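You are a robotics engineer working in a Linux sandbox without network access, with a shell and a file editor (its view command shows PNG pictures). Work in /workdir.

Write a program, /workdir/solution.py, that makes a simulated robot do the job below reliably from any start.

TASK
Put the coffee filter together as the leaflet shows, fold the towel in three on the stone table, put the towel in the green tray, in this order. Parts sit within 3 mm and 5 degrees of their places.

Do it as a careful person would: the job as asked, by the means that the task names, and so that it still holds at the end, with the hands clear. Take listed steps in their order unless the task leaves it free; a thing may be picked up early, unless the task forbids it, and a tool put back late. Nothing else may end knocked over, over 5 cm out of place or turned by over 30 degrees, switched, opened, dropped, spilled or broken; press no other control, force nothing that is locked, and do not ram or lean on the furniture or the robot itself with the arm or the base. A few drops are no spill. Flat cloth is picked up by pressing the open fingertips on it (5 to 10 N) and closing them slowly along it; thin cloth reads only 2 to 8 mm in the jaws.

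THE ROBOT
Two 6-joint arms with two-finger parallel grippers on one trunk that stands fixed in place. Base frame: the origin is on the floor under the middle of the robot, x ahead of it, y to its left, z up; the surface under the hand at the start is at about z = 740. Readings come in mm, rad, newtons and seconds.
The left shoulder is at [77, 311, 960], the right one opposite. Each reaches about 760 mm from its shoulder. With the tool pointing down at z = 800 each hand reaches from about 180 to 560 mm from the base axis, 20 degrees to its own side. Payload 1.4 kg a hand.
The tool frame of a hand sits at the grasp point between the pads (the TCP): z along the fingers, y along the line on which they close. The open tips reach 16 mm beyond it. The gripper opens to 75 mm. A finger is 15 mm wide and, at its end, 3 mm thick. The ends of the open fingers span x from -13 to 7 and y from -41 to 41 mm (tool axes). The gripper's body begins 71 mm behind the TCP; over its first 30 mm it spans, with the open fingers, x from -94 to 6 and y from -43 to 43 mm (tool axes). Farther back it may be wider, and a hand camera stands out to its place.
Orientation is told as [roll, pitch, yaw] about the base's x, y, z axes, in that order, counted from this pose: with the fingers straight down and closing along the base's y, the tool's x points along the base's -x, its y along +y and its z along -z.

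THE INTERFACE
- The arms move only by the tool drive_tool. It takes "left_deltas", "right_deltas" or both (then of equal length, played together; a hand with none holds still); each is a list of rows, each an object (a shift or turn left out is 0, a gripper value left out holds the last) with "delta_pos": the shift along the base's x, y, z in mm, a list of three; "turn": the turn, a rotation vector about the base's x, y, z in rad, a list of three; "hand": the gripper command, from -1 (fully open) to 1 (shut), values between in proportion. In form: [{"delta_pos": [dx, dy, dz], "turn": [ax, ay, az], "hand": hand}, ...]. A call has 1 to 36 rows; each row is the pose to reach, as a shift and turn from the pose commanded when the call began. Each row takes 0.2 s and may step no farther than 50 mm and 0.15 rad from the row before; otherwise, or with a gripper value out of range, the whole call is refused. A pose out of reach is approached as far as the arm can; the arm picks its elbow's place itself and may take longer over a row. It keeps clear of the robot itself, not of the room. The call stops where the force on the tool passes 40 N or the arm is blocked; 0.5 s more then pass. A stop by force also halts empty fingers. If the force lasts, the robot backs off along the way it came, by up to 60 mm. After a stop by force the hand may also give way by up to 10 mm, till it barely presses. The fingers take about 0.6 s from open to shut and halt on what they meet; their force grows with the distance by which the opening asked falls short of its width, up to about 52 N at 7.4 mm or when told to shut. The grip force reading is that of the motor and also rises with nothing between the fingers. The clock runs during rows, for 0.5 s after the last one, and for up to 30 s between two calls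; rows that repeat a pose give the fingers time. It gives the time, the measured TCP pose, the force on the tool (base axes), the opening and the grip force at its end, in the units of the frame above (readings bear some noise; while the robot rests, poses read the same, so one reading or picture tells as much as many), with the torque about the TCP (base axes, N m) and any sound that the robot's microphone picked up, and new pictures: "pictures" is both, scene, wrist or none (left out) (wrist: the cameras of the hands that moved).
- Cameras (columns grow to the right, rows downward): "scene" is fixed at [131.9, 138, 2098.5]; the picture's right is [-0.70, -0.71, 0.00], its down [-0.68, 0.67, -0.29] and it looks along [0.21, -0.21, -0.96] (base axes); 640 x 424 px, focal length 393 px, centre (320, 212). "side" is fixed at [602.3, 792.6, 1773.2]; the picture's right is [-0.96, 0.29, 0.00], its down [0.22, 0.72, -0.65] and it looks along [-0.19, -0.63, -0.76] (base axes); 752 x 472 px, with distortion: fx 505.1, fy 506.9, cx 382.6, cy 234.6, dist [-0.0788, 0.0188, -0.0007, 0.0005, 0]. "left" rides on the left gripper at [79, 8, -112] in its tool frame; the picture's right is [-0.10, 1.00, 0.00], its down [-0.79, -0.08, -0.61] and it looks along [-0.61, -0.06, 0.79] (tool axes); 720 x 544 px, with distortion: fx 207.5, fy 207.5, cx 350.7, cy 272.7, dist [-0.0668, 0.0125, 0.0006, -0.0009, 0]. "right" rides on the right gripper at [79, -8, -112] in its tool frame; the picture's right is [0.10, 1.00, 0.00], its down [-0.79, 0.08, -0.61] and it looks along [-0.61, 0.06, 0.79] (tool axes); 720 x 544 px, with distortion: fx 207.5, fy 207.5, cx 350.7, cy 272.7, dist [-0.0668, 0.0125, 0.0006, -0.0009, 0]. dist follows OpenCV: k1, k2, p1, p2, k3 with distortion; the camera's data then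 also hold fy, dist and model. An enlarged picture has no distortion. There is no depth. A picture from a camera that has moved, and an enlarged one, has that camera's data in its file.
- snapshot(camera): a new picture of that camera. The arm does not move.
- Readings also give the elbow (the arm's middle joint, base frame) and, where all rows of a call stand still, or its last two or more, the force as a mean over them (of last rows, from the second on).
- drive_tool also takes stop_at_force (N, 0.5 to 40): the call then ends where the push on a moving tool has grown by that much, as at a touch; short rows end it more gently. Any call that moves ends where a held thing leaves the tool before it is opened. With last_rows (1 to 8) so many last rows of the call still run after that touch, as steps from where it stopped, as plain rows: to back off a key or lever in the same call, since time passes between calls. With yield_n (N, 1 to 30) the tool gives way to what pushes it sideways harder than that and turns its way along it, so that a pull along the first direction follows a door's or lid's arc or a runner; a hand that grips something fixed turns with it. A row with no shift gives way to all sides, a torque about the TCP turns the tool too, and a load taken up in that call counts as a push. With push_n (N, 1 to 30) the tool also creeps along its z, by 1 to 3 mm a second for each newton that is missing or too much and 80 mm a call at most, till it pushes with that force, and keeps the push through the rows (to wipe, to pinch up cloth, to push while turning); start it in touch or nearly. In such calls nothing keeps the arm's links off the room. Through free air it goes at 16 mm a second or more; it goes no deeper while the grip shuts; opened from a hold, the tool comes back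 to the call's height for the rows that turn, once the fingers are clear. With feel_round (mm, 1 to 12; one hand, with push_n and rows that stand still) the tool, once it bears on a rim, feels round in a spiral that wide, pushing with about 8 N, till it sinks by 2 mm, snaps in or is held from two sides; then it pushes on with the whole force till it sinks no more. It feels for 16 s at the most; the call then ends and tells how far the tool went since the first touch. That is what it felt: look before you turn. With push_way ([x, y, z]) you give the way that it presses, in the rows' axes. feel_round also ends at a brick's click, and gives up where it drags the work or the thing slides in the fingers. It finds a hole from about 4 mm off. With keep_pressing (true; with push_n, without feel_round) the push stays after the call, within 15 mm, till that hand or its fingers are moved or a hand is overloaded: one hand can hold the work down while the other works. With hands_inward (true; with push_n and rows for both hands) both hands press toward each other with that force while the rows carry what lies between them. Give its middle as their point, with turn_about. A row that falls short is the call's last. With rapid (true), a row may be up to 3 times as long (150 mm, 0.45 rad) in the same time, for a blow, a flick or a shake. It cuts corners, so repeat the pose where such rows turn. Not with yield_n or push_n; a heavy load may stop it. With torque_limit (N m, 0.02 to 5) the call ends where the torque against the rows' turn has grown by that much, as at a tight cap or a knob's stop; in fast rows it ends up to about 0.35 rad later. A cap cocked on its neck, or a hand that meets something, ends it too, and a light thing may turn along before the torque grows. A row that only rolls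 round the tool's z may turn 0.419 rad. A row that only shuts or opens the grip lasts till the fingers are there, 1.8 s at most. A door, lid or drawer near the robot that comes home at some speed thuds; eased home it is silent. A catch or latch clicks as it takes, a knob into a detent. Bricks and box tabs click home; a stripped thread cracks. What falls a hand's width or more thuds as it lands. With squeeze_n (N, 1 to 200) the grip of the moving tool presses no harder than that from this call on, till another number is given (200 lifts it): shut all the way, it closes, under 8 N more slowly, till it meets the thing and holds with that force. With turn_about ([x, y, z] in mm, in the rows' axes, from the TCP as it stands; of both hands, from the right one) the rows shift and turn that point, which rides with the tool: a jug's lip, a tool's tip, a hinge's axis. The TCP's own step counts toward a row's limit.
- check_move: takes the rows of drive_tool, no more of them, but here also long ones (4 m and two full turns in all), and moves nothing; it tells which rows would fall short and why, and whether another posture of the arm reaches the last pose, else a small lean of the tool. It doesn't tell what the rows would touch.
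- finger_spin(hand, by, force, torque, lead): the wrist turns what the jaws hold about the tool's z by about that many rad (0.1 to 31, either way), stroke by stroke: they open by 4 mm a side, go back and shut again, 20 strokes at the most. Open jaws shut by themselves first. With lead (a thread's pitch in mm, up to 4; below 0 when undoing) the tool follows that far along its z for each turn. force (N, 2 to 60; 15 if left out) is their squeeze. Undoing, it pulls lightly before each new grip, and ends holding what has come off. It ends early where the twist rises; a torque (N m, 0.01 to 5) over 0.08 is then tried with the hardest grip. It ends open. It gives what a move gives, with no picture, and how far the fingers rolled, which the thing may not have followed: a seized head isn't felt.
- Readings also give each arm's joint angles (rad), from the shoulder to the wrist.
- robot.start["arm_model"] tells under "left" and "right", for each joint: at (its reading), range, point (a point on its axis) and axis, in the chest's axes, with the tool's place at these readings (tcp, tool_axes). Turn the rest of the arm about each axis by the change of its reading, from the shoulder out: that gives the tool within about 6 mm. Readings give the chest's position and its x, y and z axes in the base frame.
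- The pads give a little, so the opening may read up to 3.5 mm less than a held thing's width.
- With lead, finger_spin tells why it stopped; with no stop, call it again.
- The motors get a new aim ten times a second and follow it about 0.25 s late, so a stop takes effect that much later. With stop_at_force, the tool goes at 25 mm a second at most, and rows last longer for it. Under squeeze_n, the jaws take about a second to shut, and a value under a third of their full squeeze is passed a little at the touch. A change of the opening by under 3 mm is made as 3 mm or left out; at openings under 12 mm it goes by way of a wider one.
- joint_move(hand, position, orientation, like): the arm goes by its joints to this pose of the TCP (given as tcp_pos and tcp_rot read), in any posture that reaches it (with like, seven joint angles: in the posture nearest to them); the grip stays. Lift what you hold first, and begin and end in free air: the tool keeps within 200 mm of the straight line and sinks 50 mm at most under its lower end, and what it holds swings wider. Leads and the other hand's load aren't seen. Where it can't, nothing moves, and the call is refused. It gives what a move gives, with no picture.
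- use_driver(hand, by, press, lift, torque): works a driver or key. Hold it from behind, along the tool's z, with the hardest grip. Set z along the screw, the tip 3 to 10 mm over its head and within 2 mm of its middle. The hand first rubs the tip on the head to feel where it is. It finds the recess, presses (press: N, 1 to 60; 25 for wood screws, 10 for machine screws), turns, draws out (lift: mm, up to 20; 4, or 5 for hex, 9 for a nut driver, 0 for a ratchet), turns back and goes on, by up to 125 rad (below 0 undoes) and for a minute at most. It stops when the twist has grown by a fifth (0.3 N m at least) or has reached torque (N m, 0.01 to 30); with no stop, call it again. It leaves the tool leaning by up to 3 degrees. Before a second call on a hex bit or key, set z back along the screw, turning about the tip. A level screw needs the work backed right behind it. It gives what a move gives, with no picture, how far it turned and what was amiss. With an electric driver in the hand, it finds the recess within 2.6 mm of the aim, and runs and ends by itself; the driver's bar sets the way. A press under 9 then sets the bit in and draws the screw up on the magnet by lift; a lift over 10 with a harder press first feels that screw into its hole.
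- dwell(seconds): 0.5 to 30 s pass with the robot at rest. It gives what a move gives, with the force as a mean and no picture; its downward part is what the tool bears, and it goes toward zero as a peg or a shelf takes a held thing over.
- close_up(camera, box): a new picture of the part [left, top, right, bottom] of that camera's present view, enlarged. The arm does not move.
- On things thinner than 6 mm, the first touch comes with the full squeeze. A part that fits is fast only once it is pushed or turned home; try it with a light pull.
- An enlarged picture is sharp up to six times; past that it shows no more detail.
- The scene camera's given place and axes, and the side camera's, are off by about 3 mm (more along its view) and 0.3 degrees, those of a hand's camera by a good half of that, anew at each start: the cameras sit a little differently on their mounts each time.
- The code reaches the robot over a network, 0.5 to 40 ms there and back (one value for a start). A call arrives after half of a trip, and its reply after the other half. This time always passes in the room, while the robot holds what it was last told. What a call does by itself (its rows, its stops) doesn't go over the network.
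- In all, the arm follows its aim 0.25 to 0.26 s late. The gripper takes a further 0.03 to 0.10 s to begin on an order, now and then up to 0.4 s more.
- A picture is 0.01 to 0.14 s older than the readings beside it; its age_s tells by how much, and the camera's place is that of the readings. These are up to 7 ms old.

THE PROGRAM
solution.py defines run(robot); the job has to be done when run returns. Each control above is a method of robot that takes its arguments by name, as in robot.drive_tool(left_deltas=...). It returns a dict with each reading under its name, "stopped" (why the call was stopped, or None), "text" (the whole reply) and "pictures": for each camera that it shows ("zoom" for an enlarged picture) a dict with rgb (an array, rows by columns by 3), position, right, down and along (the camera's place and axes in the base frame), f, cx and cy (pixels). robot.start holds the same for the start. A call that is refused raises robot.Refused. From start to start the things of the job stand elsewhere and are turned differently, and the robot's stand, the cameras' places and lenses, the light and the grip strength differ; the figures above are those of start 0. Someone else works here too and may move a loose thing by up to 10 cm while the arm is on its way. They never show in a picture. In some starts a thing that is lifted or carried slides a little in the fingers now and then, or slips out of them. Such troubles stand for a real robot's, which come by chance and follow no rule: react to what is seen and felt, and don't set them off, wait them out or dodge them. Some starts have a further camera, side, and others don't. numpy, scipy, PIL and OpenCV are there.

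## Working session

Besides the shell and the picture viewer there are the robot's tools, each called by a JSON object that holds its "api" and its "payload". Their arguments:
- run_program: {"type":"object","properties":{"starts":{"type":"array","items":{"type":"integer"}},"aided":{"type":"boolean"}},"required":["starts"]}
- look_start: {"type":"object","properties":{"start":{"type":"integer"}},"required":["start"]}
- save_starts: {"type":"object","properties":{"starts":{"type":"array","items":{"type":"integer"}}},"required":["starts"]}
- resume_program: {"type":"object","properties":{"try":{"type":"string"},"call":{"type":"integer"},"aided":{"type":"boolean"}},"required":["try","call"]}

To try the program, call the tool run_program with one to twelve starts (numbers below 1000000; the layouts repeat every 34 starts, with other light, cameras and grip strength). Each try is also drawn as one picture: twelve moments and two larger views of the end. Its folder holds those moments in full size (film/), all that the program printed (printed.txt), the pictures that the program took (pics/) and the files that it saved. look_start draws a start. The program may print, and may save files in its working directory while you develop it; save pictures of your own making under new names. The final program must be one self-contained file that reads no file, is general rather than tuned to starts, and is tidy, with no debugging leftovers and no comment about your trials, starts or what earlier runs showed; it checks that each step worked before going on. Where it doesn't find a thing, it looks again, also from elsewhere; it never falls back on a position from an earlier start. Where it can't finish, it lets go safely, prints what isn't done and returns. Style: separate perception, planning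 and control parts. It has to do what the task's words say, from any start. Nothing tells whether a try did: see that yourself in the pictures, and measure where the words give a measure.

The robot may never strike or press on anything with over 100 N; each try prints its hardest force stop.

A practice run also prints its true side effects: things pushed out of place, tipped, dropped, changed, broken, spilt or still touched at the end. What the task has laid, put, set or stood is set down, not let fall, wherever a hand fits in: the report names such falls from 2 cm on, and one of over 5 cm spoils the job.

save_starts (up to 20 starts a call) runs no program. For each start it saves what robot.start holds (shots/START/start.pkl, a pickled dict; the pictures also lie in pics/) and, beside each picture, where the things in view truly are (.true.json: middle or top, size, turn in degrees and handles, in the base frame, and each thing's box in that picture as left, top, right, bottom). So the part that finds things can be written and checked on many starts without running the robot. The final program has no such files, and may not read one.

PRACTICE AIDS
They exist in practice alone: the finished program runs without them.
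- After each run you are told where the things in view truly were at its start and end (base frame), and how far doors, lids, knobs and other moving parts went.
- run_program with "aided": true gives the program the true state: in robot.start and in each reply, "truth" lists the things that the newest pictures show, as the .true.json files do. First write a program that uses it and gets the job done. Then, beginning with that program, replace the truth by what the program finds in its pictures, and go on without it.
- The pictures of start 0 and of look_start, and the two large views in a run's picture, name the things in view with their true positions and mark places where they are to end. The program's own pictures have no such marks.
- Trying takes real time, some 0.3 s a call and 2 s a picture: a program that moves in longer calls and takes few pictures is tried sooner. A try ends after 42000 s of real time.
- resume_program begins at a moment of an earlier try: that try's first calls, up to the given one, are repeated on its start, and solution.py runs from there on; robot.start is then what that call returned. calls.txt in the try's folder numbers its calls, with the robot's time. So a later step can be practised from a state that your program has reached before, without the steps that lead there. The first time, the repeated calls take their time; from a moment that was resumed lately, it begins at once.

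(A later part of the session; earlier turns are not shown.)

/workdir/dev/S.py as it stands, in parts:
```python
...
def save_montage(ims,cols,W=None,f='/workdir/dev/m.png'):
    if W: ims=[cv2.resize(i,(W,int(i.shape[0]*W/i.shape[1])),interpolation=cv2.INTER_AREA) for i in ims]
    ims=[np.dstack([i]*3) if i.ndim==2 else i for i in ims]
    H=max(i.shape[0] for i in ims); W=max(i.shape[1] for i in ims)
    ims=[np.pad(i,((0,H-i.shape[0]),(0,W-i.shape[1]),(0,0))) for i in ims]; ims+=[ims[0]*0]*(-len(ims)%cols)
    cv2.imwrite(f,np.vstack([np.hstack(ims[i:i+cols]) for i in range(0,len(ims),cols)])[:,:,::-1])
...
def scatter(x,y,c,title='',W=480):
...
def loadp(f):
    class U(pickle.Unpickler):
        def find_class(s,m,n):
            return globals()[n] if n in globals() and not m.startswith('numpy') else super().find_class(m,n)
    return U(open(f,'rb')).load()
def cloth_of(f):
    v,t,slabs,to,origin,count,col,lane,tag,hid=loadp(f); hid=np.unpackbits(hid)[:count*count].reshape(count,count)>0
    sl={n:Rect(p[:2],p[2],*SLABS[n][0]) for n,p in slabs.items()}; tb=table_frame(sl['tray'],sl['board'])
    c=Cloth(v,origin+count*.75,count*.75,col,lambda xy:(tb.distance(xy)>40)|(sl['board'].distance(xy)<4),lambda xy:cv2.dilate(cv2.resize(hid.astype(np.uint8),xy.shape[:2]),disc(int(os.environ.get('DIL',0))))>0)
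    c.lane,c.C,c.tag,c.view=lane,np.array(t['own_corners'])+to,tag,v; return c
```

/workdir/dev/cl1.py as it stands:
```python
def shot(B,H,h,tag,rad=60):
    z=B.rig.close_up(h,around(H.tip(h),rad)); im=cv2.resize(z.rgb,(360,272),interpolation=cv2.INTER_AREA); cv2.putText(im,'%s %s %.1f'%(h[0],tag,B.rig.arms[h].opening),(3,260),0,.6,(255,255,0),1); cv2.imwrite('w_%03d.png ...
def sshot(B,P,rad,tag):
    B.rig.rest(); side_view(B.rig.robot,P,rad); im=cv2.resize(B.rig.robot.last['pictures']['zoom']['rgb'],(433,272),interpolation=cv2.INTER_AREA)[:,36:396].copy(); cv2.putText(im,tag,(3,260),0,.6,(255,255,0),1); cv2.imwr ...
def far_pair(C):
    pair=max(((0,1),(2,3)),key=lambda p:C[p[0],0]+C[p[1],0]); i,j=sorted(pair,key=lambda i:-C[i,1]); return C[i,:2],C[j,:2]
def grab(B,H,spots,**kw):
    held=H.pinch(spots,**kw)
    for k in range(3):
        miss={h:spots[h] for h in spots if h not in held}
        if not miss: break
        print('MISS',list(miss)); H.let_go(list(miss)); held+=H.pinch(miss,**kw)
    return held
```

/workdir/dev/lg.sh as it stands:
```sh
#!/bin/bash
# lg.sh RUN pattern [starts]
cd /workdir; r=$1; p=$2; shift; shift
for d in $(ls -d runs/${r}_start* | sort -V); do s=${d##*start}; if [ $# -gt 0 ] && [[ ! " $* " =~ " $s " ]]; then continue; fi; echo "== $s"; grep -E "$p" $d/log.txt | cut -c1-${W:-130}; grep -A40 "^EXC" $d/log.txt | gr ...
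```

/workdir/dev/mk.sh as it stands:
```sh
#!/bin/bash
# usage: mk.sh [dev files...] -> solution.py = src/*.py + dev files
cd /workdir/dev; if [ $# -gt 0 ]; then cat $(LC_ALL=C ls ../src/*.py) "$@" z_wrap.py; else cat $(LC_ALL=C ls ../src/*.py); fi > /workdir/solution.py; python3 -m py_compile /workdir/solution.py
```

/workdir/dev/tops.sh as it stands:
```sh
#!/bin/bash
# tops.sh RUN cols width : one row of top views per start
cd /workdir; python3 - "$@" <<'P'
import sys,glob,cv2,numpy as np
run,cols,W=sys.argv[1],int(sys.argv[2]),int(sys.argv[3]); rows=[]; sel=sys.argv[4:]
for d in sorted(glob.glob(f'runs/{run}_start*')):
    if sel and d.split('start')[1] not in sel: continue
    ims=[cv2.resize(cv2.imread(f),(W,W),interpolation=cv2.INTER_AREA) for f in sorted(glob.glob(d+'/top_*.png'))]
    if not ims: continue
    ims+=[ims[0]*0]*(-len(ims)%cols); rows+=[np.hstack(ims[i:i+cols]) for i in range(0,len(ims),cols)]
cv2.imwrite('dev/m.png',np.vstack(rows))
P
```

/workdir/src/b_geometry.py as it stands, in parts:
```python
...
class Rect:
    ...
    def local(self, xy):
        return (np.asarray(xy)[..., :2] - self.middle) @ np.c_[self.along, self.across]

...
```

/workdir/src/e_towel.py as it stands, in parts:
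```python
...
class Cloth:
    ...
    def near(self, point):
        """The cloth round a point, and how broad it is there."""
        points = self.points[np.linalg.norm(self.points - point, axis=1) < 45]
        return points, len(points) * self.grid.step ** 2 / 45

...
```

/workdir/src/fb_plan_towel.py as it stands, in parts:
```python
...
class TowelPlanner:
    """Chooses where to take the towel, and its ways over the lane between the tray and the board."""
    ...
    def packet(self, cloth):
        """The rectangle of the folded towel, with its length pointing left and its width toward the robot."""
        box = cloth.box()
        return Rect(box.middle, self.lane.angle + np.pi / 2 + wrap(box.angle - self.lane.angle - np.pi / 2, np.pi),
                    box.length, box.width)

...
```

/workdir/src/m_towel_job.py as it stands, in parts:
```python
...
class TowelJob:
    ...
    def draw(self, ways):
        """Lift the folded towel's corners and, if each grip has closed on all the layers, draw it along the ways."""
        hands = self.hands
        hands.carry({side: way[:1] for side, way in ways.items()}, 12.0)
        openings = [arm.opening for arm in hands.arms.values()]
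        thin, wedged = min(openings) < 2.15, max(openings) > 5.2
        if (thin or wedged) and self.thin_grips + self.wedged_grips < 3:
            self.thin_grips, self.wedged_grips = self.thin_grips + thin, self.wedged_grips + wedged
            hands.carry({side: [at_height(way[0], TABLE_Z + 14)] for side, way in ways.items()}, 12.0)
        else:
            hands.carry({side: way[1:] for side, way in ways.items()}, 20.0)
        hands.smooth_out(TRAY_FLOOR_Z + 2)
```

{"api": "resume_program", "payload": {"try": "052_start161", "call": 376, "aided": true}}

```text
start 161: the program ran to its end; ended at 475 s after 35 calls; force stops 0; side effects: towel tray was pushed out of place; picture: runs/056_start161/film.png
truly, at the start (base frame, mm): plain filter cup middle [517.0, 305.0, 777.0], turned -135.0 degrees; pierced filter chamber middle [271.0, 292.0, 779.0], turned 89.0 degrees; filter plunger middle [323.0, 214.0, 773.0], turned -86.0 degrees; filter lid middle [416.0, 193.0, 761.0], turned 110.0 degrees; towel middle [495.0, -51.0, 763.0], its own corners [[541.0, -51.0, 741.0], [520.0, -154.0, 741.0], [538.0, -134.0, 766.0], [507.0, 54.0, 741.0]], 22% lying open; stone table top [595.0, -50.0, 740.0], turned -90.0 degrees; towel tray top [404.0, -402.0, 744.0], turned -77.0 degrees; coffee filter board middle [397.0, 235.0, 744.0], turned -80.0 degrees; green tray middle [404.0, -402.0, 751.0], turned -77.0 degrees
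truly, at the end (base frame, mm): plain filter cup middle [475.0, 277.0, 777.0], turned -137.0 degrees; pierced filter chamber middle [474.0, 278.0, 833.0], turned 40.0 degrees; filter lid middle [475.0, 277.0, 873.0], turned 123.0 degrees; towel middle [559.0, -105.0, 748.0], its own corners [[459.0, 22.0, 745.0], [510.0, -258.0, 750.0], [617.0, -237.0, 779.0], [612.0, 31.0, 745.0]], 39% lying open; stone table top [595.0, -50.0, 740.0], turned -90.0 degrees; towel tray top [544.0, -97.0, 744.0], turned 1.0 degrees; coffee filter board middle [397.0, 235.0, 744.0], turned -80.0 degrees
```

```bash
cd /workdir/dev; W=200 ./lg.sh 056 '^(UNJAM|PINCH|STIFF|LIFTED|WP|WIPE|PACKET|EXC)'; ./tops.sh 056 4 380 161
```

```text
== 161
PACKET #380 t429 flaw 6 true [ 8  3  4 16] hems 282 266 292 x 131 out 156 at [   2 -179] z 20
STIFF {'left': 12.5, 'right': 13.9}
PINCH #384 left tip V- b55 w50 op 2.8 tilt 0.26 err [-2.3 -4.6  0.3]
PINCH #384 right tip V- b55 w50 op 10.6 tilt 0.25 err [ 0.6 -0.   0.1]
LIFTED [2.2, 3.2]
WP before [[-94, 78, 5], [-38, -205, 7], [49, -152, 48], [52, 72, 21]]
WP left [[-94, 78, 5], [-37, -202, 9], [50, -150, 48], [54, 86, 5]] [47.7 62.5] 13.974021261265875 [0.1 0.2 1.4]
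WP press 6.0916072503400756 [-0.6 -0.3  3.3]
WP right [[-89, 74, 5], [-44, -209, 8], [54, -183, 51], [64, 80, 5]] [  50.3 -185.6] 5.4139752635652485 [-0.9 -1.5  6. ]
WIPE #406 draw [2.2, 3.4] span 224 hem before 226 after 270 z [39  5]
PACKET #411 t474 flaw 37 true [12  9 11 14] hems 284 270 289 x 165 out 0 at [ 6 14] z 39
```

View /workdir/dev/m.png

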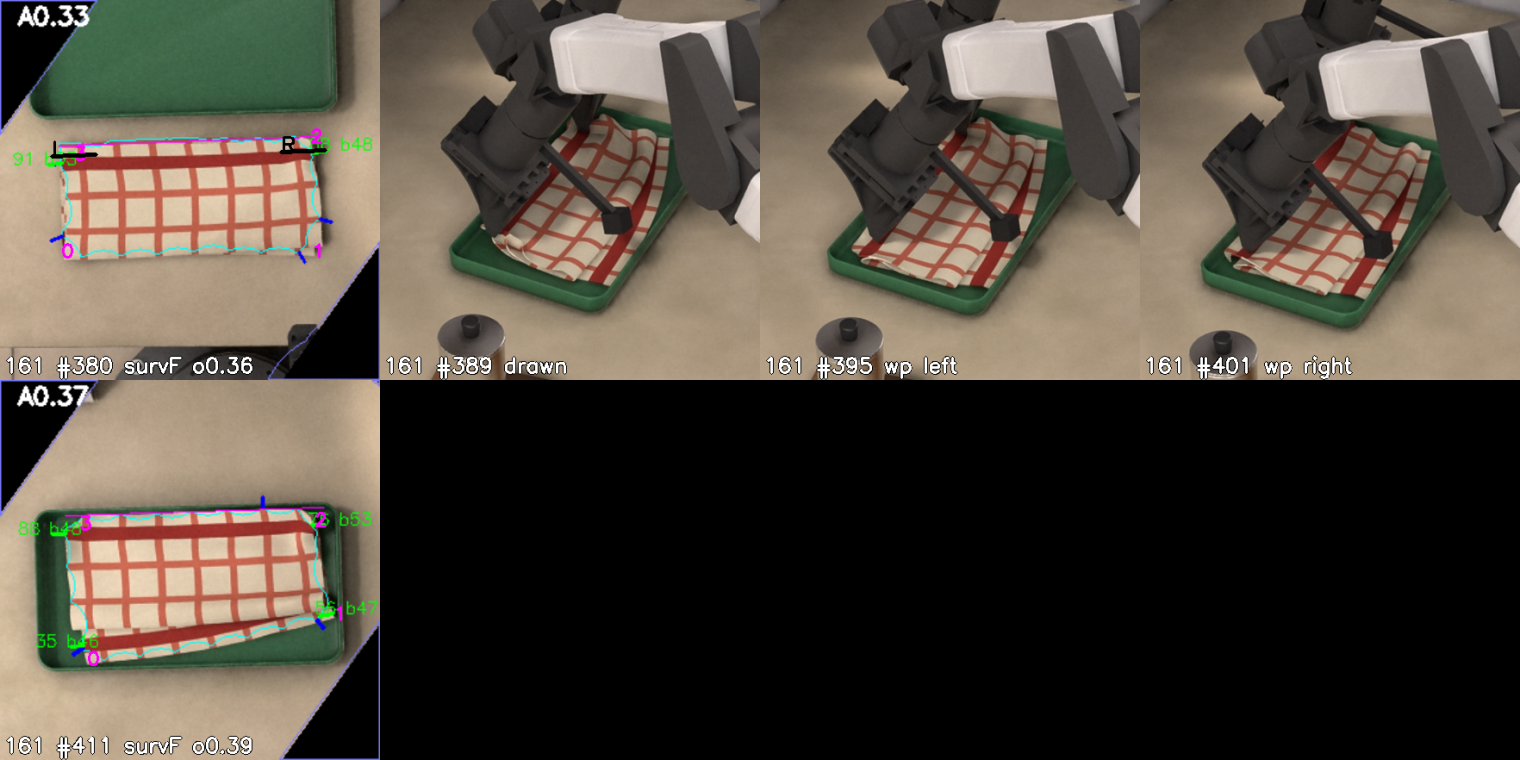

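```bash
cd /workdir/dev; cat > t71.py <<'E'
from S import *
import re
R=[]
for d in sorted(glob.glob('../runs/04[4-9]_*')+glob.glob('../runs/05*')):
    if not os.path.exists(d+'/log.txt'): continue
    look=None; st={}
    for l in open(d+'/log.txt'):
        if l.startswith('LOOK'): look=int(l.split()[1][1:]); c=None; st={}
        if l.startswith('STIFF'): st=eval(l[6:])
        if l.startswith('PINCH') and ' w50 ' in l and st:
            h=l.split()[2]; sg=1 if h=='left' else -1; op=float(l.split('op ')[1].split()[0]); err=[float(x) for x in re.findall(r'-?\d+\.\d*',l.split('err')[1])]
            if h not in st: continue
            try: c=c or cloth_of(d+'/look_%03d.pkl'%look)
            except Exception as e: continue
            class P: lane=c.lane
            p=TowelPlanner.packet(P,c); L=p.local(c.C); far=L[np.argsort(L[:,1])[:2]]; near=L[np.argsort(L[:,1])[2:]]
            inner=p.length/2-42+sg*err[1]
            R.append(((sg*far[:,0]).max()-inner,(sg*near[:,0]).max()-inner,st[h],op,p.length/2-inner,sg*err[1]))
R=np.array(R); print(len(R),R.mean(0),(R[:,3]>5.2).mean(),(R[:,3]<2.35).mean())
save_montage([scatter(R[:,0],R[:,3],0,'top bite'),scatter(R[:,1],R[:,3],0,'bottom bite'),scatter(R[:,:2].mean(1)+R[:,5],R[:,3],0,'planned mean'),scatter(R[:,0],R[:,2],0,'top bite, first'),scatter(R[:,1],R[:,2],0,'bottom, first'),scatter(R[:,0]+R[:,5],R[:,2],0,'planned top, first')],3)
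E
python3 t71.py
```

```text
156 [36.08 40.41  7.71  4.49 46.09 -4.09] 0.3141025641025641 0.08974358974358974
```

View /workdir/dev/m.png

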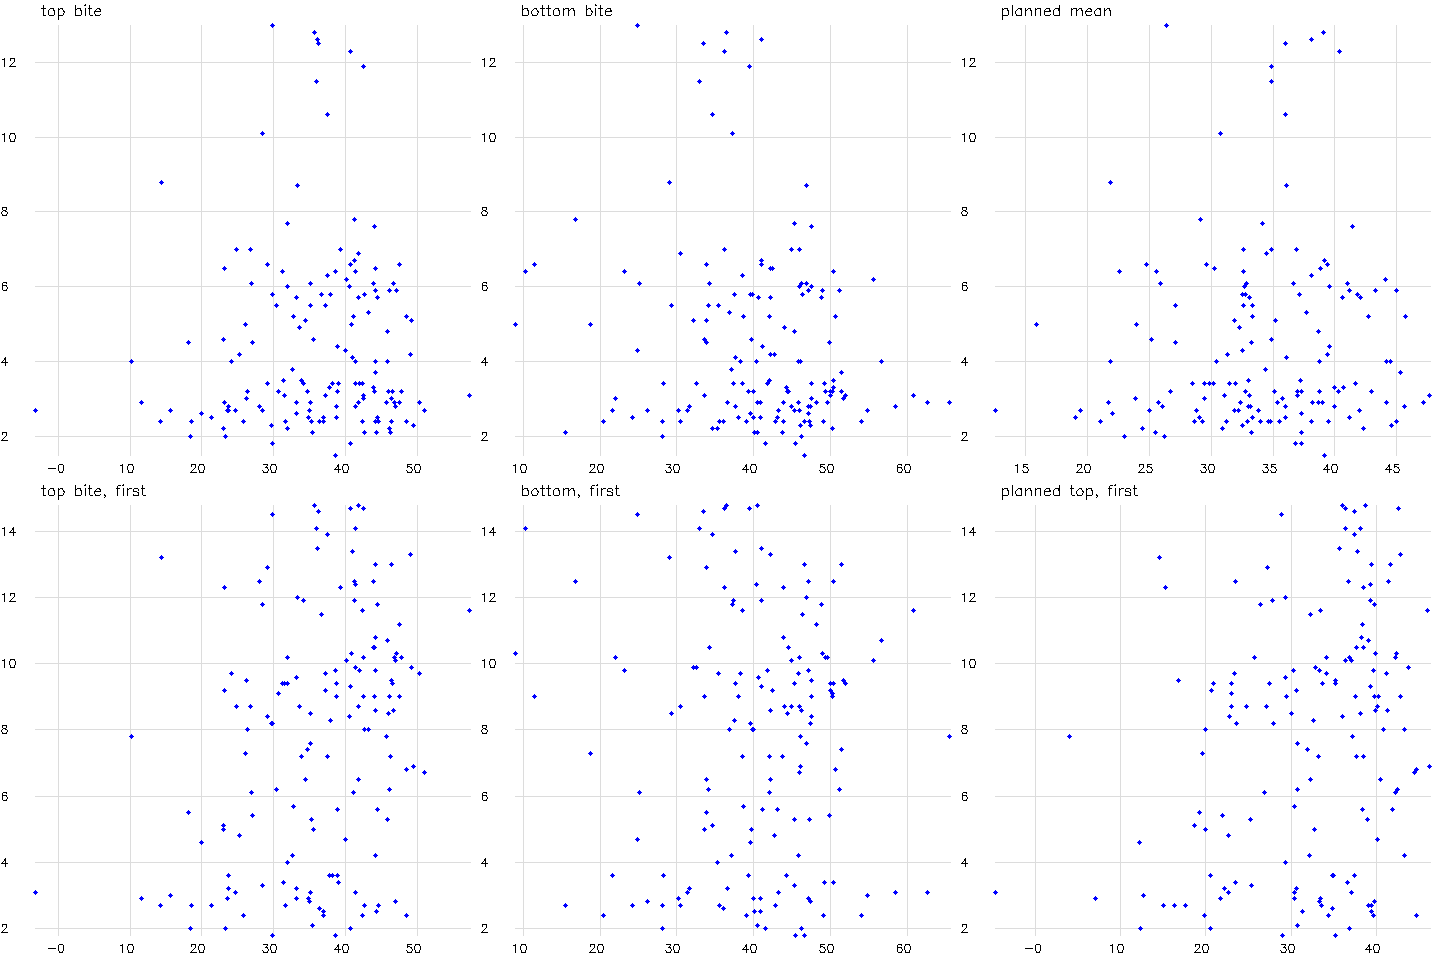

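```bash
cd /workdir/dev; cat > t72.py <<'E'
from S import *
import re
R=[]
for d in sorted(glob.glob('../runs/04[4-9]_*')+glob.glob('../runs/05*')):
    if not os.path.exists(d+'/log.txt'): continue
    lifted=None; drawn=False
    for l in open(d+'/log.txt'):
        if l.startswith('LIFTED'): lifted=eval(l[7:].split(']')[0]+']')
        if l.startswith('DRAWN') and lifted: drawn=True; ins=l.split()[2]
        if l.startswith('LOOK'):
            n=int(l.split()[1][1:]); o=float(l.split('] ')[-2].split()[0]) if 0 else loadp(d+'/look_%03d.pkl'%n)[1]['lies_open'] if 'survF' in l else 0
            if drawn: R.append((min(lifted),max(lifted),o0,o,ins,d[8:],n))
            drawn=False; o0=o
for r in sorted(R): print('%.1f %.1f %.2f>%.2f'%r[:4],r[4],'BAD'*(r[3]-r[2]>.025),end=' | ')
E
python3 t72.py
```

```text
2.2 3.2 0.36>0.39 18 BAD | 2.3 5.5 0.38>0.46 61 BAD | 2.4 3.4 0.35>0.37 18  | 2.5 2.7 0.35>0.36 16  | 2.5 3.1 0.35>0.36 23  | 2.6 3.1 0.35>0.38 15 BAD | 2.6 3.3 0.34>0.42 43 BAD | 2.6 5.7 0.38>0.36 35  | 2.7 2.8 0.35>0.40 36 BAD | 2.7 2.9 0.37>0.36 30  | 2.7 3.3 0.35>0.34 19  | 2.7 3.5 0.36>0.36 23  | 2.7 5.9 0.35>0.40 20 BAD | 2.8 3.6 0.34>0.33 28  | 2.8 7.0 0.34>0.35 16  | 2.9 2.9 0.38>0.38 34  | 2.9 3.2 0.35>0.34 15  | 2.9 3.4 0.35>0.35 15  | 2.9 6.1 0.36>0.35 17  | 2.9 6.3 0.35>0.35 22  | 3.1 3.1 0.33>0.34 15  | 3.1 3.1 0.36>0.38 27  | 3.1 3.4 0.35>0.35 23  | 3.1 3.7 0.37>0.39 38  | 3.1 12.4 0.36>0.35 26  | 3.2 3.2 0.36>0.34 26  | 3.2 3.6 0.34>0.36 18  | 3.2 7.0 0.35>0.34 17  | 3.4 3.5 0.36>0.34 19  | 3.4 5.1 0.35>0.36 20  | 3.5 11.6 0.36>0.45 21 BAD | 3.6 4.6 0.34>0.34 28  | 4.0 4.4 0.36>0.38 37  | 4.0 6.3 0.36>0.36 31  | 6.3 12.0 0.36>0.47 21 BAD | 6.9 10.4 0.36>0.41 19 BAD | 
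```

```bash
cd /workdir/dev; sed -i 's/min(openings) < 2.15, max(openings) > 5.2/min(openings) < 2.35, max(openings) > 8/' ../src/m_towel_job.py; ./mk.sh harness.py cl0.py cl1.py fl.py tw.py e20.py; python3 undefined.py; cp -r ../src ../src_057
```

```text
name draw_cloth 3015
attrs {'co_name': 3102, 'ModuleType': 2880, 'f_code': 3102, 'mid': 2915, 'snapshot': 2956, 'dwell': 1699, 'drive_tool': 1755, 'format_exc': 3129, 'check_move': 1825, 'extract_tb': 3061}
```

{"api": "run_program", "payload": {"starts": [171,172,173,174,175,176,177,178,179,180,181,182], "aided": true}}

```text
start 171: the program ran to its end; ended at 1343 s after 976 calls; force stops 0; side effects: none; picture: runs/057_start171/film.png
truly, at the start (base frame, mm): plain filter cup middle [474.0, 285.0, 777.0], turned 165.0 degrees; pierced filter chamber middle [317.0, 235.0, 782.0], turned 90.0 degrees; filter plunger middle [238.0, 181.0, 773.0], turned -36.0 degrees; filter lid middle [428.0, 164.0, 760.0], turned -167.0 degrees; towel middle [431.0, -143.0, 763.0], its own corners [[503.0, -146.0, 741.0], [474.0, -235.0, 741.0], [437.0, -254.0, 765.0], [358.0, -108.0, 741.0]], 23% lying open; stone table top [545.0, -100.0, 740.0], turned -90.0 degrees; towel tray top [370.0, -391.0, 744.0], turned -110.0 degrees; coffee filter board middle [352.0, 235.0, 744.0], turned -90.0 degrees; green tray middle [370.0, -391.0, 751.0], turned -110.0 degrees
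truly, at the end (base frame, mm): plain filter cup middle [474.0, 285.0, 777.0], turned 165.0 degrees; pierced filter chamber middle [159.0, 13.0, 767.0], turned -151.0 degrees; filter plunger middle [238.0, 181.0, 773.0], turned -36.0 degrees; filter lid middle [438.0, 158.0, 758.0], turned -162.0 degrees; towel middle [431.0, -143.0, 763.0], its own corners [[503.0, -146.0, 741.0], [474.0, -235.0, 741.0], [437.0, -254.0, 765.0], [358.0, -108.0, 741.0]], 23% lying open; stone table top [545.0, -100.0, 740.0], turned -90.0 degrees; towel tray top [370.0, -391.0, 744.0], turned -110.0 degrees; green tray middle [370.0, -391.0, 751.0], turned -110.0 degrees; coffee filter board middle [352.0, 235.0, 744.0], turned -90.0 degrees

start 172: the program ran to its end; ended at 567 s after 472 calls; force stops 0; side effects: none; picture: runs/057_start172/film.png
truly, at the start (base frame, mm): plain filter cup middle [568.0, 279.0, 775.0], turned -71.0 degrees; pierced filter chamber middle [372.0, 250.0, 782.0], turned 91.0 degrees; filter plunger middle [272.0, 287.0, 773.0], turned 126.0 degrees; filter lid middle [468.0, 202.0, 761.0], turned 41.0 degrees; towel middle [516.0, -14.0, 763.0], its own corners [[558.0, -32.0, 741.0], [512.0, -128.0, 741.0], [546.0, -94.0, 769.0], [583.0, 88.0, 741.0]], 22% lying open; stone table top [595.0, -50.0, 740.0], turned -90.0 degrees; towel tray top [386.0, -386.0, 744.0], turned -93.0 degrees; coffee filter board middle [407.0, 251.0, 744.0], turned -89.0 degrees; green tray middle [386.0, -386.0, 751.0], turned -93.0 degrees
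truly, at the end (base frame, mm): plain filter cup middle [465.0, 280.0, 777.0], turned -95.0 degrees; pierced filter chamber middle [465.0, 281.0, 833.0], turned 99.0 degrees; filter plunger middle [466.0, 280.0, 831.0], turned 173.0 degrees; filter lid middle [465.0, 280.0, 873.0], turned 86.0 degrees; towel middle [387.0, -388.0, 747.0], its own corners [[523.0, -458.0, 762.0], [247.0, -451.0, 745.0], [251.0, -319.0, 747.0], [531.0, -334.0, 748.0]], 35% lying open; stone table top [595.0, -50.0, 740.0], turned -90.0 degrees; towel tray top [385.0, -383.0, 744.0], turned -92.0 degrees; green tray middle [385.0, -383.0, 751.0], turned -92.0 degrees; coffee filter board middle [407.0, 251.0, 744.0], turned -89.0 degrees

start 173: the program ran to its end; ended at 797 s after 644 calls; force stops 0; side effects: none; picture: runs/057_start173/film.png
truly, at the start (base frame, mm): plain filter cup middle [529.0, 259.0, 777.0], turned 46.0 degrees; pierced filter chamber middle [270.0, 186.0, 778.0], turned 159.0 degrees; filter plunger middle [275.0, 320.0, 773.0], turned -148.0 degrees; filter lid middle [423.0, 205.0, 761.0], turned -79.0 degrees; towel middle [511.0, -59.0, 766.0], its own corners [[550.0, -69.0, 741.0], [499.0, -154.0, 741.0], [540.0, -127.0, 770.0], [462.0, 35.0, 741.0]], 17% lying open; stone table top [595.0, -50.0, 740.0], turned -90.0 degrees; towel tray top [417.0, -341.0, 744.0], turned -88.0 degrees; coffee filter board middle [402.0, 267.0, 744.0], turned -93.0 degrees; green tray middle [417.0, -341.0, 751.0], turned -88.0 degrees
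truly, at the end (base frame, mm): plain filter cup middle [464.0, 270.0, 777.0], turned 48.0 degrees; pierced filter chamber middle [465.0, 270.0, 833.0], turned 179.0 degrees; filter plunger middle [465.0, 269.0, 831.0], turned -152.0 degrees; filter lid middle [466.0, 270.0, 873.0], turned -71.0 degrees; towel middle [411.0, -346.0, 750.0], its own corners [[270.0, -435.0, 755.0], [542.0, -417.0, 745.0], [558.0, -288.0, 748.0], [277.0, -299.0, 748.0]], 38% lying open; stone table top [595.0, -50.0, 740.0], turned -90.0 degrees; towel tray top [417.0, -342.0, 744.0], turned -87.0 degrees; green tray middle [417.0, -342.0, 751.0], turned -87.0 degrees; coffee filter board middle [402.0, 267.0, 744.0], turned -93.0 degrees

start 174: the program ran to its end; ended at 806 s after 577 calls; force stops 0; side effects: none; picture: runs/057_start174/film.png
truly, at the start (base frame, mm): plain filter cup middle [577.0, 276.0, 777.0], turned -28.0 degrees; pierced filter chamber middle [318.0, 240.0, 782.0], turned -114.0 degrees; filter plunger middle [294.0, 323.0, 773.0], turned -167.0 degrees; filter lid middle [466.0, 300.0, 761.0], turned 93.0 degrees; towel middle [499.0, -58.0, 761.0], its own corners [[565.0, -69.0, 741.0], [538.0, -157.0, 741.0], [508.0, -147.0, 765.0], [416.0, 2.0, 741.0]], 23% lying open; stone table top [595.0, -50.0, 740.0], turned -90.0 degrees; towel tray top [393.0, -372.0, 744.0], turned -97.0 degrees; coffee filter board middle [431.0, 298.0, 744.0], turned -87.0 degrees; green tray middle [393.0, -372.0, 751.0], turned -97.0 degrees
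truly, at the end (base frame, mm): plain filter cup middle [396.0, 296.0, 777.0], turned -27.0 degrees; pierced filter chamber middle [396.0, 297.0, 833.0], turned -105.0 degrees; filter plunger middle [395.0, 295.0, 831.0], turned 150.0 degrees; filter lid middle [396.0, 296.0, 873.0], turned 128.0 degrees; towel middle [395.0, -380.0, 748.0], its own corners [[542.0, -334.0, 745.0], [268.0, -304.0, 756.0], [245.0, -435.0, 757.0], [520.0, -465.0, 756.0]], 37% lying open; stone table top [595.0, -50.0, 740.0], turned -90.0 degrees; towel tray top [396.0, -371.0, 744.0], turned -96.0 degrees; green tray middle [396.0, -371.0, 751.0], turned -96.0 degrees; coffee filter board middle [431.0, 298.0, 744.0], turned -87.0 degrees

start 175: the program ran to its end; ended at 2374 s after 1508 calls; force stops 0; side effects: none; picture: runs/057_start175/film.png
truly, at the start (base frame, mm): plain filter cup middle [520.0, 223.0, 777.0], turned -105.0 degrees; pierced filter chamber middle [410.0, 92.0, 779.0], turned 19.0 degrees; filter plunger middle [330.0, 228.0, 773.0], turned -115.0 degrees; filter lid middle [554.0, 114.0, 758.0], turned -5.0 degrees; towel middle [460.0, -211.0, 760.0], its own corners [[526.0, -224.0, 741.0], [477.0, -284.0, 741.0], [451.0, -330.0, 753.0], [359.0, -89.0, 741.0]], 29% lying open; stone table top [595.0, -150.0, 740.0], turned -90.0 degrees; towel tray top [441.0, -485.0, 744.0], turned -75.0 degrees; coffee filter board middle [406.0, 174.0, 744.0], turned -84.0 degrees; green tray middle [441.0, -485.0, 751.0], turned -75.0 degrees
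truly, at the end (base frame, mm): plain filter cup middle [445.0, 201.0, 777.0], turned -104.0 degrees; pierced filter chamber middle [444.0, 202.0, 833.0], turned 34.0 degrees; filter plunger middle [442.0, 202.0, 831.0], turned -117.0 degrees; filter lid middle [444.0, 202.0, 873.0], turned 1.0 degrees; towel middle [447.0, -497.0, 749.0], its own corners [[328.0, -596.0, 770.0], [588.0, -526.0, 760.0], [567.0, -406.0, 755.0], [293.0, -479.0, 745.0]], 35% lying open; stone table top [595.0, -150.0, 740.0], turned -90.0 degrees; towel tray top [441.0, -483.0, 744.0], turned -74.0 degrees; coffee filter board middle [406.0, 174.0, 744.0], turned -84.0 degrees; green tray middle [441.0, -483.0, 751.0], turned -74.0 degrees

start 176: the program ran to its end; ended at 1104 s after 755 calls; force stops 0; side effects: none; picture: runs/057_start176/film.png
truly, at the start (base frame, mm): plain filter cup middle [526.0, 247.0, 777.0], turned 80.0 degrees; pierced filter chamber middle [490.0, 342.0, 782.0], turned -136.0 degrees; filter plunger middle [354.0, 367.0, 771.0], turned -172.0 degrees; filter lid middle [339.0, 243.0, 761.0], turned 72.0 degrees; towel middle [379.0, 31.0, 763.0], its own corners [[433.0, 37.0, 741.0], [444.0, -80.0, 741.0], [394.0, -72.0, 754.0], [272.0, 73.0, 741.0]], 25% lying open; stone table top [595.0, 0.0, 740.0], turned -90.0 degrees; towel tray top [435.0, -289.0, 744.0], turned -85.0 degrees; coffee filter board middle [453.0, 300.0, 744.0], turned -86.0 degrees; green tray middle [435.0, -289.0, 751.0], turned -85.0 degrees
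truly, at the end (base frame, mm): plain filter cup middle [430.0, 302.0, 777.0], turned 27.0 degrees; pierced filter chamber middle [430.0, 302.0, 833.0], turned -144.0 degrees; filter plunger middle [430.0, 301.0, 831.0], turned 178.0 degrees; filter lid middle [430.0, 301.0, 873.0], turned 83.0 degrees; towel middle [423.0, -293.0, 747.0], its own corners [[299.0, -384.0, 751.0], [567.0, -349.0, 761.0], [557.0, -226.0, 745.0], [293.0, -274.0, 747.0]], 37% lying open; stone table top [595.0, 0.0, 740.0], turned -90.0 degrees; towel tray top [432.0, -285.0, 744.0], turned -85.0 degrees; green tray middle [432.0, -285.0, 751.0], turned -85.0 degrees; coffee filter board middle [453.0, 305.0, 744.0], turned -85.0 degrees

start 177: the program ran to its end; ended at 559 s after 413 calls; force stops 0; side effects: none; picture: runs/057_start177/film.png
truly, at the start (base frame, mm): plain filter cup middle [532.0, 343.0, 777.0], turned 176.0 degrees; pierced filter chamber middle [377.0, 298.0, 779.0], turned 85.0 degrees; filter plunger middle [290.0, 422.0, 773.0], turned -11.0 degrees; filter lid middle [479.0, 430.0, 761.0], turned 159.0 degrees; towel middle [408.0, 105.0, 769.0], its own corners [[452.0, 114.0, 741.0], [429.0, 12.0, 741.0], [441.0, 10.0, 760.0], [335.0, 156.0, 749.0]], 16% lying open; stone table top [595.0, 50.0, 740.0], turned -90.0 degrees; towel tray top [413.0, -200.0, 744.0], turned -87.0 degrees; coffee filter board middle [406.0, 384.0, 744.0], turned -83.0 degrees; green tray middle [413.0, -200.0, 751.0], turned -87.0 degrees
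truly, at the end (base frame, mm): plain filter cup middle [419.0, 383.0, 777.0], turned -176.0 degrees; pierced filter chamber middle [419.0, 383.0, 833.0], turned 95.0 degrees; filter plunger middle [417.0, 382.0, 831.0], turned -50.0 degrees; filter lid middle [418.0, 382.0, 873.0], turned 179.0 degrees; towel middle [419.0, -217.0, 747.0], its own corners [[272.0, -265.0, 764.0], [548.0, -272.0, 749.0], [553.0, -133.0, 752.0], [269.0, -164.0, 745.0]], 38% lying open; stone table top [595.0, 50.0, 740.0], turned -90.0 degrees; towel tray top [416.0, -200.0, 744.0], turned -86.0 degrees; coffee filter board middle [406.0, 384.0, 744.0], turned -83.0 degrees; green tray middle [416.0, -200.0, 751.0], turned -86.0 degrees

start 178: the program ran to its end; ended at 589 s after 469 calls; force stops 0; side effects: none; picture: runs/057_start178/film.png
truly, at the start (base frame, mm): plain filter cup middle [592.0, 291.0, 775.0], turned -130.0 degrees; pierced filter chamber middle [322.0, 299.0, 782.0], turned -100.0 degrees; filter plunger middle [340.0, 187.0, 773.0], turned -34.0 degrees; filter lid middle [496.0, 195.0, 760.0], turned -77.0 degrees; towel middle [377.0, -43.0, 763.0], its own corners [[439.0, -45.0, 741.0], [417.0, -132.0, 741.0], [411.0, -130.0, 741.0], [278.0, -28.0, 741.0]], 20% lying open; stone table top [595.0, -50.0, 740.0], turned -90.0 degrees; towel tray top [418.0, -310.0, 744.0], turned -82.0 degrees; coffee filter board middle [436.0, 255.0, 744.0], turned -80.0 degrees; green tray middle [418.0, -310.0, 751.0], turned -82.0 degrees
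truly, at the end (base frame, mm): plain filter cup middle [462.0, 276.0, 777.0], turned -131.0 degrees; pierced filter chamber middle [462.0, 276.0, 833.0], turned -103.0 degrees; filter plunger middle [461.0, 275.0, 831.0], turned -16.0 degrees; filter lid middle [462.0, 276.0, 873.0], turned -66.0 degrees; towel middle [429.0, -325.0, 747.0], its own corners [[292.0, -379.0, 764.0], [559.0, -375.0, 753.0], [563.0, -250.0, 745.0], [280.0, -280.0, 747.0]], 34% lying open; stone table top [595.0, -50.0, 740.0], turned -90.0 degrees; towel tray top [415.0, -308.0, 744.0], turned -82.0 degrees; green tray middle [415.0, -308.0, 751.0], turned -82.0 degrees; coffee filter board middle [436.0, 255.0, 744.0], turned -80.0 degrees

start 179: the program ran to its end; ended at 703 s after 551 calls; force stops 0; side effects: none; picture: runs/057_start179/film.png
truly, at the start (base frame, mm): plain filter cup middle [554.0, 297.0, 777.0], turned -171.0 degrees; pierced filter chamber middle [398.0, 247.0, 782.0], turned 94.0 degrees; filter plunger middle [271.0, 202.0, 770.0], turned 70.0 degrees; filter lid middle [291.0, 314.0, 759.0], turned -177.0 degrees; towel middle [346.0, -33.0, 758.0], its own corners [[423.0, -17.0, 741.0], [453.0, -107.0, 741.0], [405.0, -119.0, 772.0], [238.0, -23.0, 750.0]], 25% lying open; stone table top [595.0, -50.0, 740.0], turned -90.0 degrees; towel tray top [453.0, -388.0, 744.0], turned -81.0 degrees; coffee filter board middle [433.0, 249.0, 744.0], turned -86.0 degrees; green tray middle [453.0, -388.0, 751.0], turned -81.0 degrees
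truly, at the end (base frame, mm): plain filter cup middle [479.0, 274.0, 777.0], turned -173.0 degrees; pierced filter chamber middle [479.0, 274.0, 833.0], turned 97.0 degrees; filter plunger middle [479.0, 272.0, 831.0], turned -149.0 degrees; filter lid middle [480.0, 274.0, 873.0], turned 119.0 degrees; towel middle [467.0, -393.0, 748.0], its own corners [[321.0, -375.0, 745.0], [598.0, -320.0, 745.0], [614.0, -445.0, 748.0], [340.0, -474.0, 745.0]], 38% lying open; stone table top [595.0, -50.0, 740.0], turned -90.0 degrees; towel tray top [457.0, -388.0, 744.0], turned -79.0 degrees; coffee filter board middle [433.0, 249.0, 744.0], turned -86.0 degrees; green tray middle [457.0, -388.0, 751.0], turned -79.0 degrees

start 180: the program ran to its end; ended at 525 s after 419 calls; force stops 0; side effects: none; picture: runs/057_start180/film.png
truly, at the start (base frame, mm): plain filter cup middle [511.0, 220.0, 777.0], turned -24.0 degrees; pierced filter chamber middle [294.0, 216.0, 782.0], turned -155.0 degrees; filter plunger middle [509.0, 129.0, 771.0], turned 77.0 degrees; filter lid middle [414.0, 207.0, 761.0], turned 88.0 degrees; towel middle [448.0, -122.0, 766.0], its own corners [[490.0, -137.0, 741.0], [479.0, -233.0, 741.0], [466.0, -190.0, 757.0], [443.0, 1.0, 741.0]], 18% lying open; stone table top [545.0, -100.0, 740.0], turned -90.0 degrees; towel tray top [386.0, -439.0, 744.0], turned -104.0 degrees; green tray middle [386.0, -439.0, 751.0], turned -104.0 degrees; coffee filter board middle [379.0, 208.0, 744.0], turned -92.0 degrees
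truly, at the end (base frame, mm): plain filter cup middle [476.0, 242.0, 777.0], turned -8.0 degrees; pierced filter chamber middle [476.0, 241.0, 833.0], turned -110.0 degrees; filter plunger middle [475.0, 242.0, 831.0], turned 93.0 degrees; filter lid middle [475.0, 241.0, 873.0], turned 60.0 degrees; towel middle [389.0, -443.0, 748.0], its own corners [[543.0, -433.0, 745.0], [276.0, -342.0, 745.0], [231.0, -480.0, 759.0], [499.0, -535.0, 747.0]], 38% lying open; stone table top [545.0, -100.0, 740.0], turned -90.0 degrees; towel tray top [389.0, -439.0, 744.0], turned -103.0 degrees; green tray middle [389.0, -439.0, 751.0], turned -103.0 degrees; coffee filter board middle [379.0, 208.0, 744.0], turned -92.0 degrees

start 181: the program ran to its end; ended at 732 s after 591 calls; force stops 0; side effects: none; picture: runs/057_start181/film.png
truly, at the start (base frame, mm): plain filter cup middle [534.0, 152.0, 777.0], turned 88.0 degrees; pierced filter chamber middle [382.0, 264.0, 782.0], turned 58.0 degrees; filter plunger middle [221.0, 244.0, 770.0], turned -57.0 degrees; filter lid middle [521.0, 233.0, 761.0], turned 69.0 degrees; towel middle [434.0, -112.0, 762.0], its own corners [[481.0, -129.0, 741.0], [442.0, -219.0, 741.0], [453.0, -206.0, 752.0], [454.0, 2.0, 741.0]], 21% lying open; stone table top [545.0, -100.0, 740.0], turned -90.0 degrees; towel tray top [370.0, -419.0, 744.0], turned -86.0 degrees; coffee filter board middle [385.0, 204.0, 744.0], turned -89.0 degrees; green tray middle [370.0, -419.0, 751.0], turned -86.0 degrees
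truly, at the end (base frame, mm): plain filter cup middle [453.0, 202.0, 777.0], turned 88.0 degrees; pierced filter chamber middle [453.0, 202.0, 833.0], turned 54.0 degrees; filter plunger middle [451.0, 202.0, 831.0], turned -103.0 degrees; filter lid middle [453.0, 202.0, 873.0], turned 76.0 degrees; towel middle [376.0, -431.0, 748.0], its own corners [[518.0, -371.0, 745.0], [235.0, -368.0, 745.0], [233.0, -484.0, 748.0], [500.0, -489.0, 750.0]], 35% lying open; stone table top [545.0, -100.0, 740.0], turned -90.0 degrees; towel tray top [372.0, -418.0, 744.0], turned -85.0 degrees; green tray middle [372.0, -418.0, 751.0], turned -85.0 degrees; coffee filter board middle [386.0, 204.0, 744.0], turned -89.0 degrees

start 182: the program ran to its end; ended at 1133 s after 795 calls; force stops 0; side effects: none; picture: runs/057_start182/film.png
truly, at the start (base frame, mm): plain filter cup middle [502.0, 264.0, 777.0], turned 50.0 degrees; pierced filter chamber middle [341.0, 327.0, 782.0], turned 78.0 degrees; filter plunger middle [239.0, 368.0, 773.0], turned 149.0 degrees; filter lid middle [492.0, 373.0, 758.0], turned -17.0 degrees; towel middle [447.0, -10.0, 764.0], its own corners [[492.0, -22.0, 741.0], [464.0, -126.0, 741.0], [477.0, -89.0, 764.0], [478.0, 102.0, 741.0]], 21% lying open; stone table top [545.0, 0.0, 740.0], turned -90.0 degrees; towel tray top [337.0, -246.0, 744.0], turned -89.0 degrees; coffee filter board middle [375.0, 320.0, 744.0], turned -102.0 degrees; green tray middle [337.0, -246.0, 751.0], turned -89.0 degrees
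truly, at the end (base frame, mm): plain filter cup middle [497.0, 289.0, 777.0], turned 33.0 degrees; pierced filter chamber middle [496.0, 289.0, 833.0], turned 74.0 degrees; filter plunger middle [495.0, 289.0, 831.0], turned 169.0 degrees; filter lid middle [496.0, 289.0, 873.0], turned -30.0 degrees; towel middle [330.0, -253.0, 749.0], its own corners [[188.0, -312.0, 762.0], [463.0, -328.0, 758.0], [471.0, -195.0, 745.0], [189.0, -195.0, 745.0]], 35% lying open; stone table top [545.0, 0.0, 740.0], turned -90.0 degrees; towel tray top [328.0, -248.0, 744.0], turned -90.0 degrees; green tray middle [328.0, -248.0, 751.0], turned -90.0 degrees; coffee filter board middle [375.0, 320.0, 744.0], turned -102.0 degrees
```

```bash
cd /workdir/dev; W=150 ./lg.sh 057 '^(STEP|NOTE|TRACK|FIRM|LYING|RIGHT|FILTERFAIL|DONE|EXC|Not done)' 171 | head -60; cat ../runs/057_start171/printed.txt | tail -3
```

```text
== 171
TRACK #53 cup seen 1.00 moved [-0.8  1.4  8.4] tilt 0.7/0 err [-157.2  -47.9    6.4]
TRACK #53 chamber seen 1.00 moved [-1.8  1.6 -1.5] tilt 0.8/0 err [-0.3  2.1 -3.5]
TRACK #56 plunger seen 1.00 moved [-20.3  10.1  45.9] tilt 18.7/0 err [171.2 -13.1  42.8]
TRACK #56 lid seen 1.00 moved [-1.   1.   1.6] tilt 18.8/19 err [0.5 0.5 0.3]
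TRACK #59 plunger seen 0.87 moved [-1.1  4.2  1. ] tilt 2.7/0 err [ 2.6  4.7 -1. ]
TRACK #59 lid seen 0.42 moved [  7.2  -3.9 -21.7] tilt 22.1/19 err [-178.7   15.3  -23. ]
TRACK #62 cup seen 1.00 moved [-1.5 -1.6 -0.4] tilt 0.9/0 err [ 1.6 -1.8 -2.4]
TRACK #62 chamber seen 1.00 moved [ -1.3  -1.1 -10.3] tilt 0.9/0 err [158.4  48.2 -12.3]
STEP survey []  built 0 ['cup', 'chamber', 'plunger', 'lid']
TRACK #66 chamber seen 1.00 moved [0.6 1.1 0.7] tilt 0.9/0 err [ 0.2  3.3 -2.8]
TRACK #79 chamber seen 0.96 moved [ 2.6 -1.1 -0.7] tilt 2.0/1 err [ 1.3  2.5 -3.5]
FIRM chamber 0.7 seen 0.96
STEP add ['chamber'] False built 1 ['plunger', 'lid']
TRACK #90 plunger seen 0.88 moved [-1.9  3.3  2.7] tilt 4.2/0 err [2.4 4.  0.7]
TRACK #90 lid seen 0.88 moved [ 10.2  -9.5 -56. ] tilt 4.3/15 err [-186.   14.  -55.]
TRACK #93 plunger seen 0.84 moved [-2.6  1.9  3.1] tilt 3.0/0 err [1.2 2.4 1.1]
TRACK #93 lid seen 0.33 moved [ 3.   0.8 -1.4] tilt 21.1/15 err [-194.1   25.9   -0.8]
TRACK #96 plunger seen 1.00 moved [-20.3  10.9  45.1] tilt 14.5/0 err [181.6 -16.9  42.4]
TRACK #96 lid seen 0.99 moved [-1.3  1.6  0.5] tilt 14.6/15 err [0.4 1.3 1.3]
TRACK #99 cup seen 1.00 moved [-1.7 -2.4 -0.1] tilt 0.9/0 err [ 1.3 -2.6 -2.1]
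TRACK #99 chamber seen 0.99 moved [ -1.5  -1.9 -10. ] tilt 0.9/90 err [306.2 243.4   3. ]
LYING #141 cup 3 seen 0.07 at [534.3 515.5 768. ] axis [-1.   0.1  0. ] err [ 67.9 233.1  -9. ] 0
LYING #141 chamber 3 seen 0.08 at [538.3 517.5 768. ] axis [-1.   0.1  0. ] err [378.9 483.1   1. ] 90
LYING #141 lid 3 seen 0.12 at [526.7 518.9 752.8] axis [-0.3 -0.5 -0.8] err [ 96.3 363.5  -5.2] 15
LYING #150 cup 3 seen 0.09 at [606.3 475.5 768. ] axis [-0.1 -1.  -0. ] err [139.9 193.1  -9. ] 0
LYING #150 chamber 3 seen 0.11 at [596.3 511.5 768. ] axis [ 0.6 -0.8 -0. ] err [437.9 478.1   1. ] 90
LYING #150 lid 3 seen 0.13 at [613.3 496.  752.8] axis [-0.  -0.6 -0.8] err [182.9 340.6  -5.2] 15
LYING #165 cup 5 seen 0.02 at [254.3  83.5 768. ] axis [-1.  0.  0.] err [-212.1 -198.9   -9. ] 0
LYING #165 chamber 5 seen 0.02 at [258.3  81.5 768. ] axis [ 1. -0. -0.] err [101.9  49.1   1. ] 90
LYING #165 lid 5 seen 0.03 at [268.8 142.  752.8] axis [-0.  -0.6 -0.8] err [-161.6  -13.4   -5.2] 15
LYING #180 cup 5 seen 0.10 at [322.3 455.5 768. ] axis [-1.   0.1  0. ] err [-144.1  173.1   -9. ] 0
LYING #180 chamber 5 seen 0.11 at [320.3 475.5 768. ] axis [-0. -1. -0.] err [162.9 443.1   1. ] 90
LYING #180 lid 5 seen 0.08 at [335.2 461.3 752.8] axis [ 0.6  0.2 -0.8] err [-95.2 305.9  -5.2] 15
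LYING #189 cup 3 seen 0.03 at [574.3 -40.5 768. ] axis [-0.7 -0.7 -0. ] err [ 107.9 -322.9   -9. ] 0
LYING #189 chamber 3 seen 0.03 at [574.3 -40.5 768. ] axis [-0.7 -0.7 -0. ] err [414.9 -73.9   1. ] 90
LYING #189 lid 3 seen 0.05 at [611.8 -40.1 752.8] axis [ 0.3 -0.5 -0.8] err [ 181.4 -195.5   -5.2] 15
LYING #237 cup 5 seen 0.09 at [336.3 517.5 768. ] axis [-0.1  1.   0. ] err [-130.1  235.1   -9. ] 0
LYING #237 chamber 5 seen 0.10 at [336.3 517.5 768. ] axis [ 0. -1. -0.] err [179.9 487.1   0. ] 90
LYING #237 lid 5 seen 0.08 at [361.6 509.6 752.8] axis [ 0.2 -0.6 -0.8] err [-68.9 354.2  -5.2] 15
LYING #246 cup 3 seen 0.06 at [582.3 461.5 768. ] axis [-1.   0.2  0. ] err [115.9 179.1  -9. ] 0
LYING #246 chamber 3 seen 0.08 at [540.3 515.5 768. ] axis [-1.   0.1  0. ] err [381.9 484.1   1. ] 90
LYING #246 lid 3 seen 0.09 at [530.6 517.5 752.8] axis [ 0.2  0.6 -0.8] err [100.1 362.1  -5.2] 15
LYING #255 cup 3 seen 0.08 at [578.3 367.5 768. ] axis [ 0.4 -0.9 -0. ] err [111.9  85.1  -9. ] 0
LYING #255 chamber 3 seen 0.08 at [572.3 351.5 768. ] axis [-0.4 -0.9 -0. ] err [414.9 320.1   0. ] 90
LYING #255 lid 3 seen 0.07 at [583.2 351.8 752.8] axis [ 0.6  0.2 -0.8] err [152.8 196.4  -5.2] 15
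LYING #264 cup 3 seen 0.12 at [598.3 487.5 768. ] axis [-1. -0. -0.] err [131.9 205.1  -9. ] 0
LYING #264 chamber 3 seen 0.11 at [598.3 509.5 768. ] axis [ 0.3 -0.9 -0. ] err [441.9 479.1   1. ] 90
LYING #264 lid 3 seen 0.15 at [614.9 504.9 752.8] axis [ 0.4 -0.4 -0.8] err [184.5 349.5  -5.2] 15
LYING #279 cup 5 seen 0.11 at [448.3 463.5 768. ] axis [-1.   0.1  0. ] err [-18.1 181.1  -9. ] 0
LYING #279 chamber 5 seen 0.11 at [446.3 463.5 768. ] axis [-0.9  0.3  0. ] err [288.9 433.1   1. ] 90
LYING #279 lid 5 seen 0.12 at [392.1 512.1 752.8] axis [ 0.2 -0.6 -0.8] err [-38.4 356.7  -5.2] 15
LYING #321 cup 3 seen 0.11 at [596.3 489.5 768. ] axis [-1. -0. -0.] err [129.9 207.1  -9. ] 0
LYING #321 chamber 3 seen 0.11 at [598.3 507.5 768. ] axis [ 0.5 -0.9 -0. ] err [438.9 476.1   1. ] 90
LYING #321 lid 3 seen 0.16 at [612.8 501.9 752.8] axis [ 0.3 -0.5 -0.8] err [182.4 346.5  -5.2] 15
LYING #330 cup 3 seen 0.08 at [576.3 297.5 768. ] axis [-0.8 -0.6 -0. ] err [109.9  15.1  -9. ] 0
LYING #330 chamber 3 seen 0.08 at [578.3 299.5 768. ] axis [-0.8 -0.5 -0. ] err [419.9 269.1   1. ] 90
LYING #330 lid 3 seen 0.06 at [579.9 317.1 752.8] axis [ 0.5  0.3 -0.8] err [149.5 161.7  -5.2] 15
LYING #345 cup 5 seen 0.10 at [460.3 461.5 768. ] axis [-1.   0.3  0. ] err [ -6.1 179.1  -9. ] 0
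LYING #345 chamber 5 seen 0.10 at [452.3 465.5 768. ] axis [-1. -0. -0.] err [293.9 435.1   1. ] 90
```

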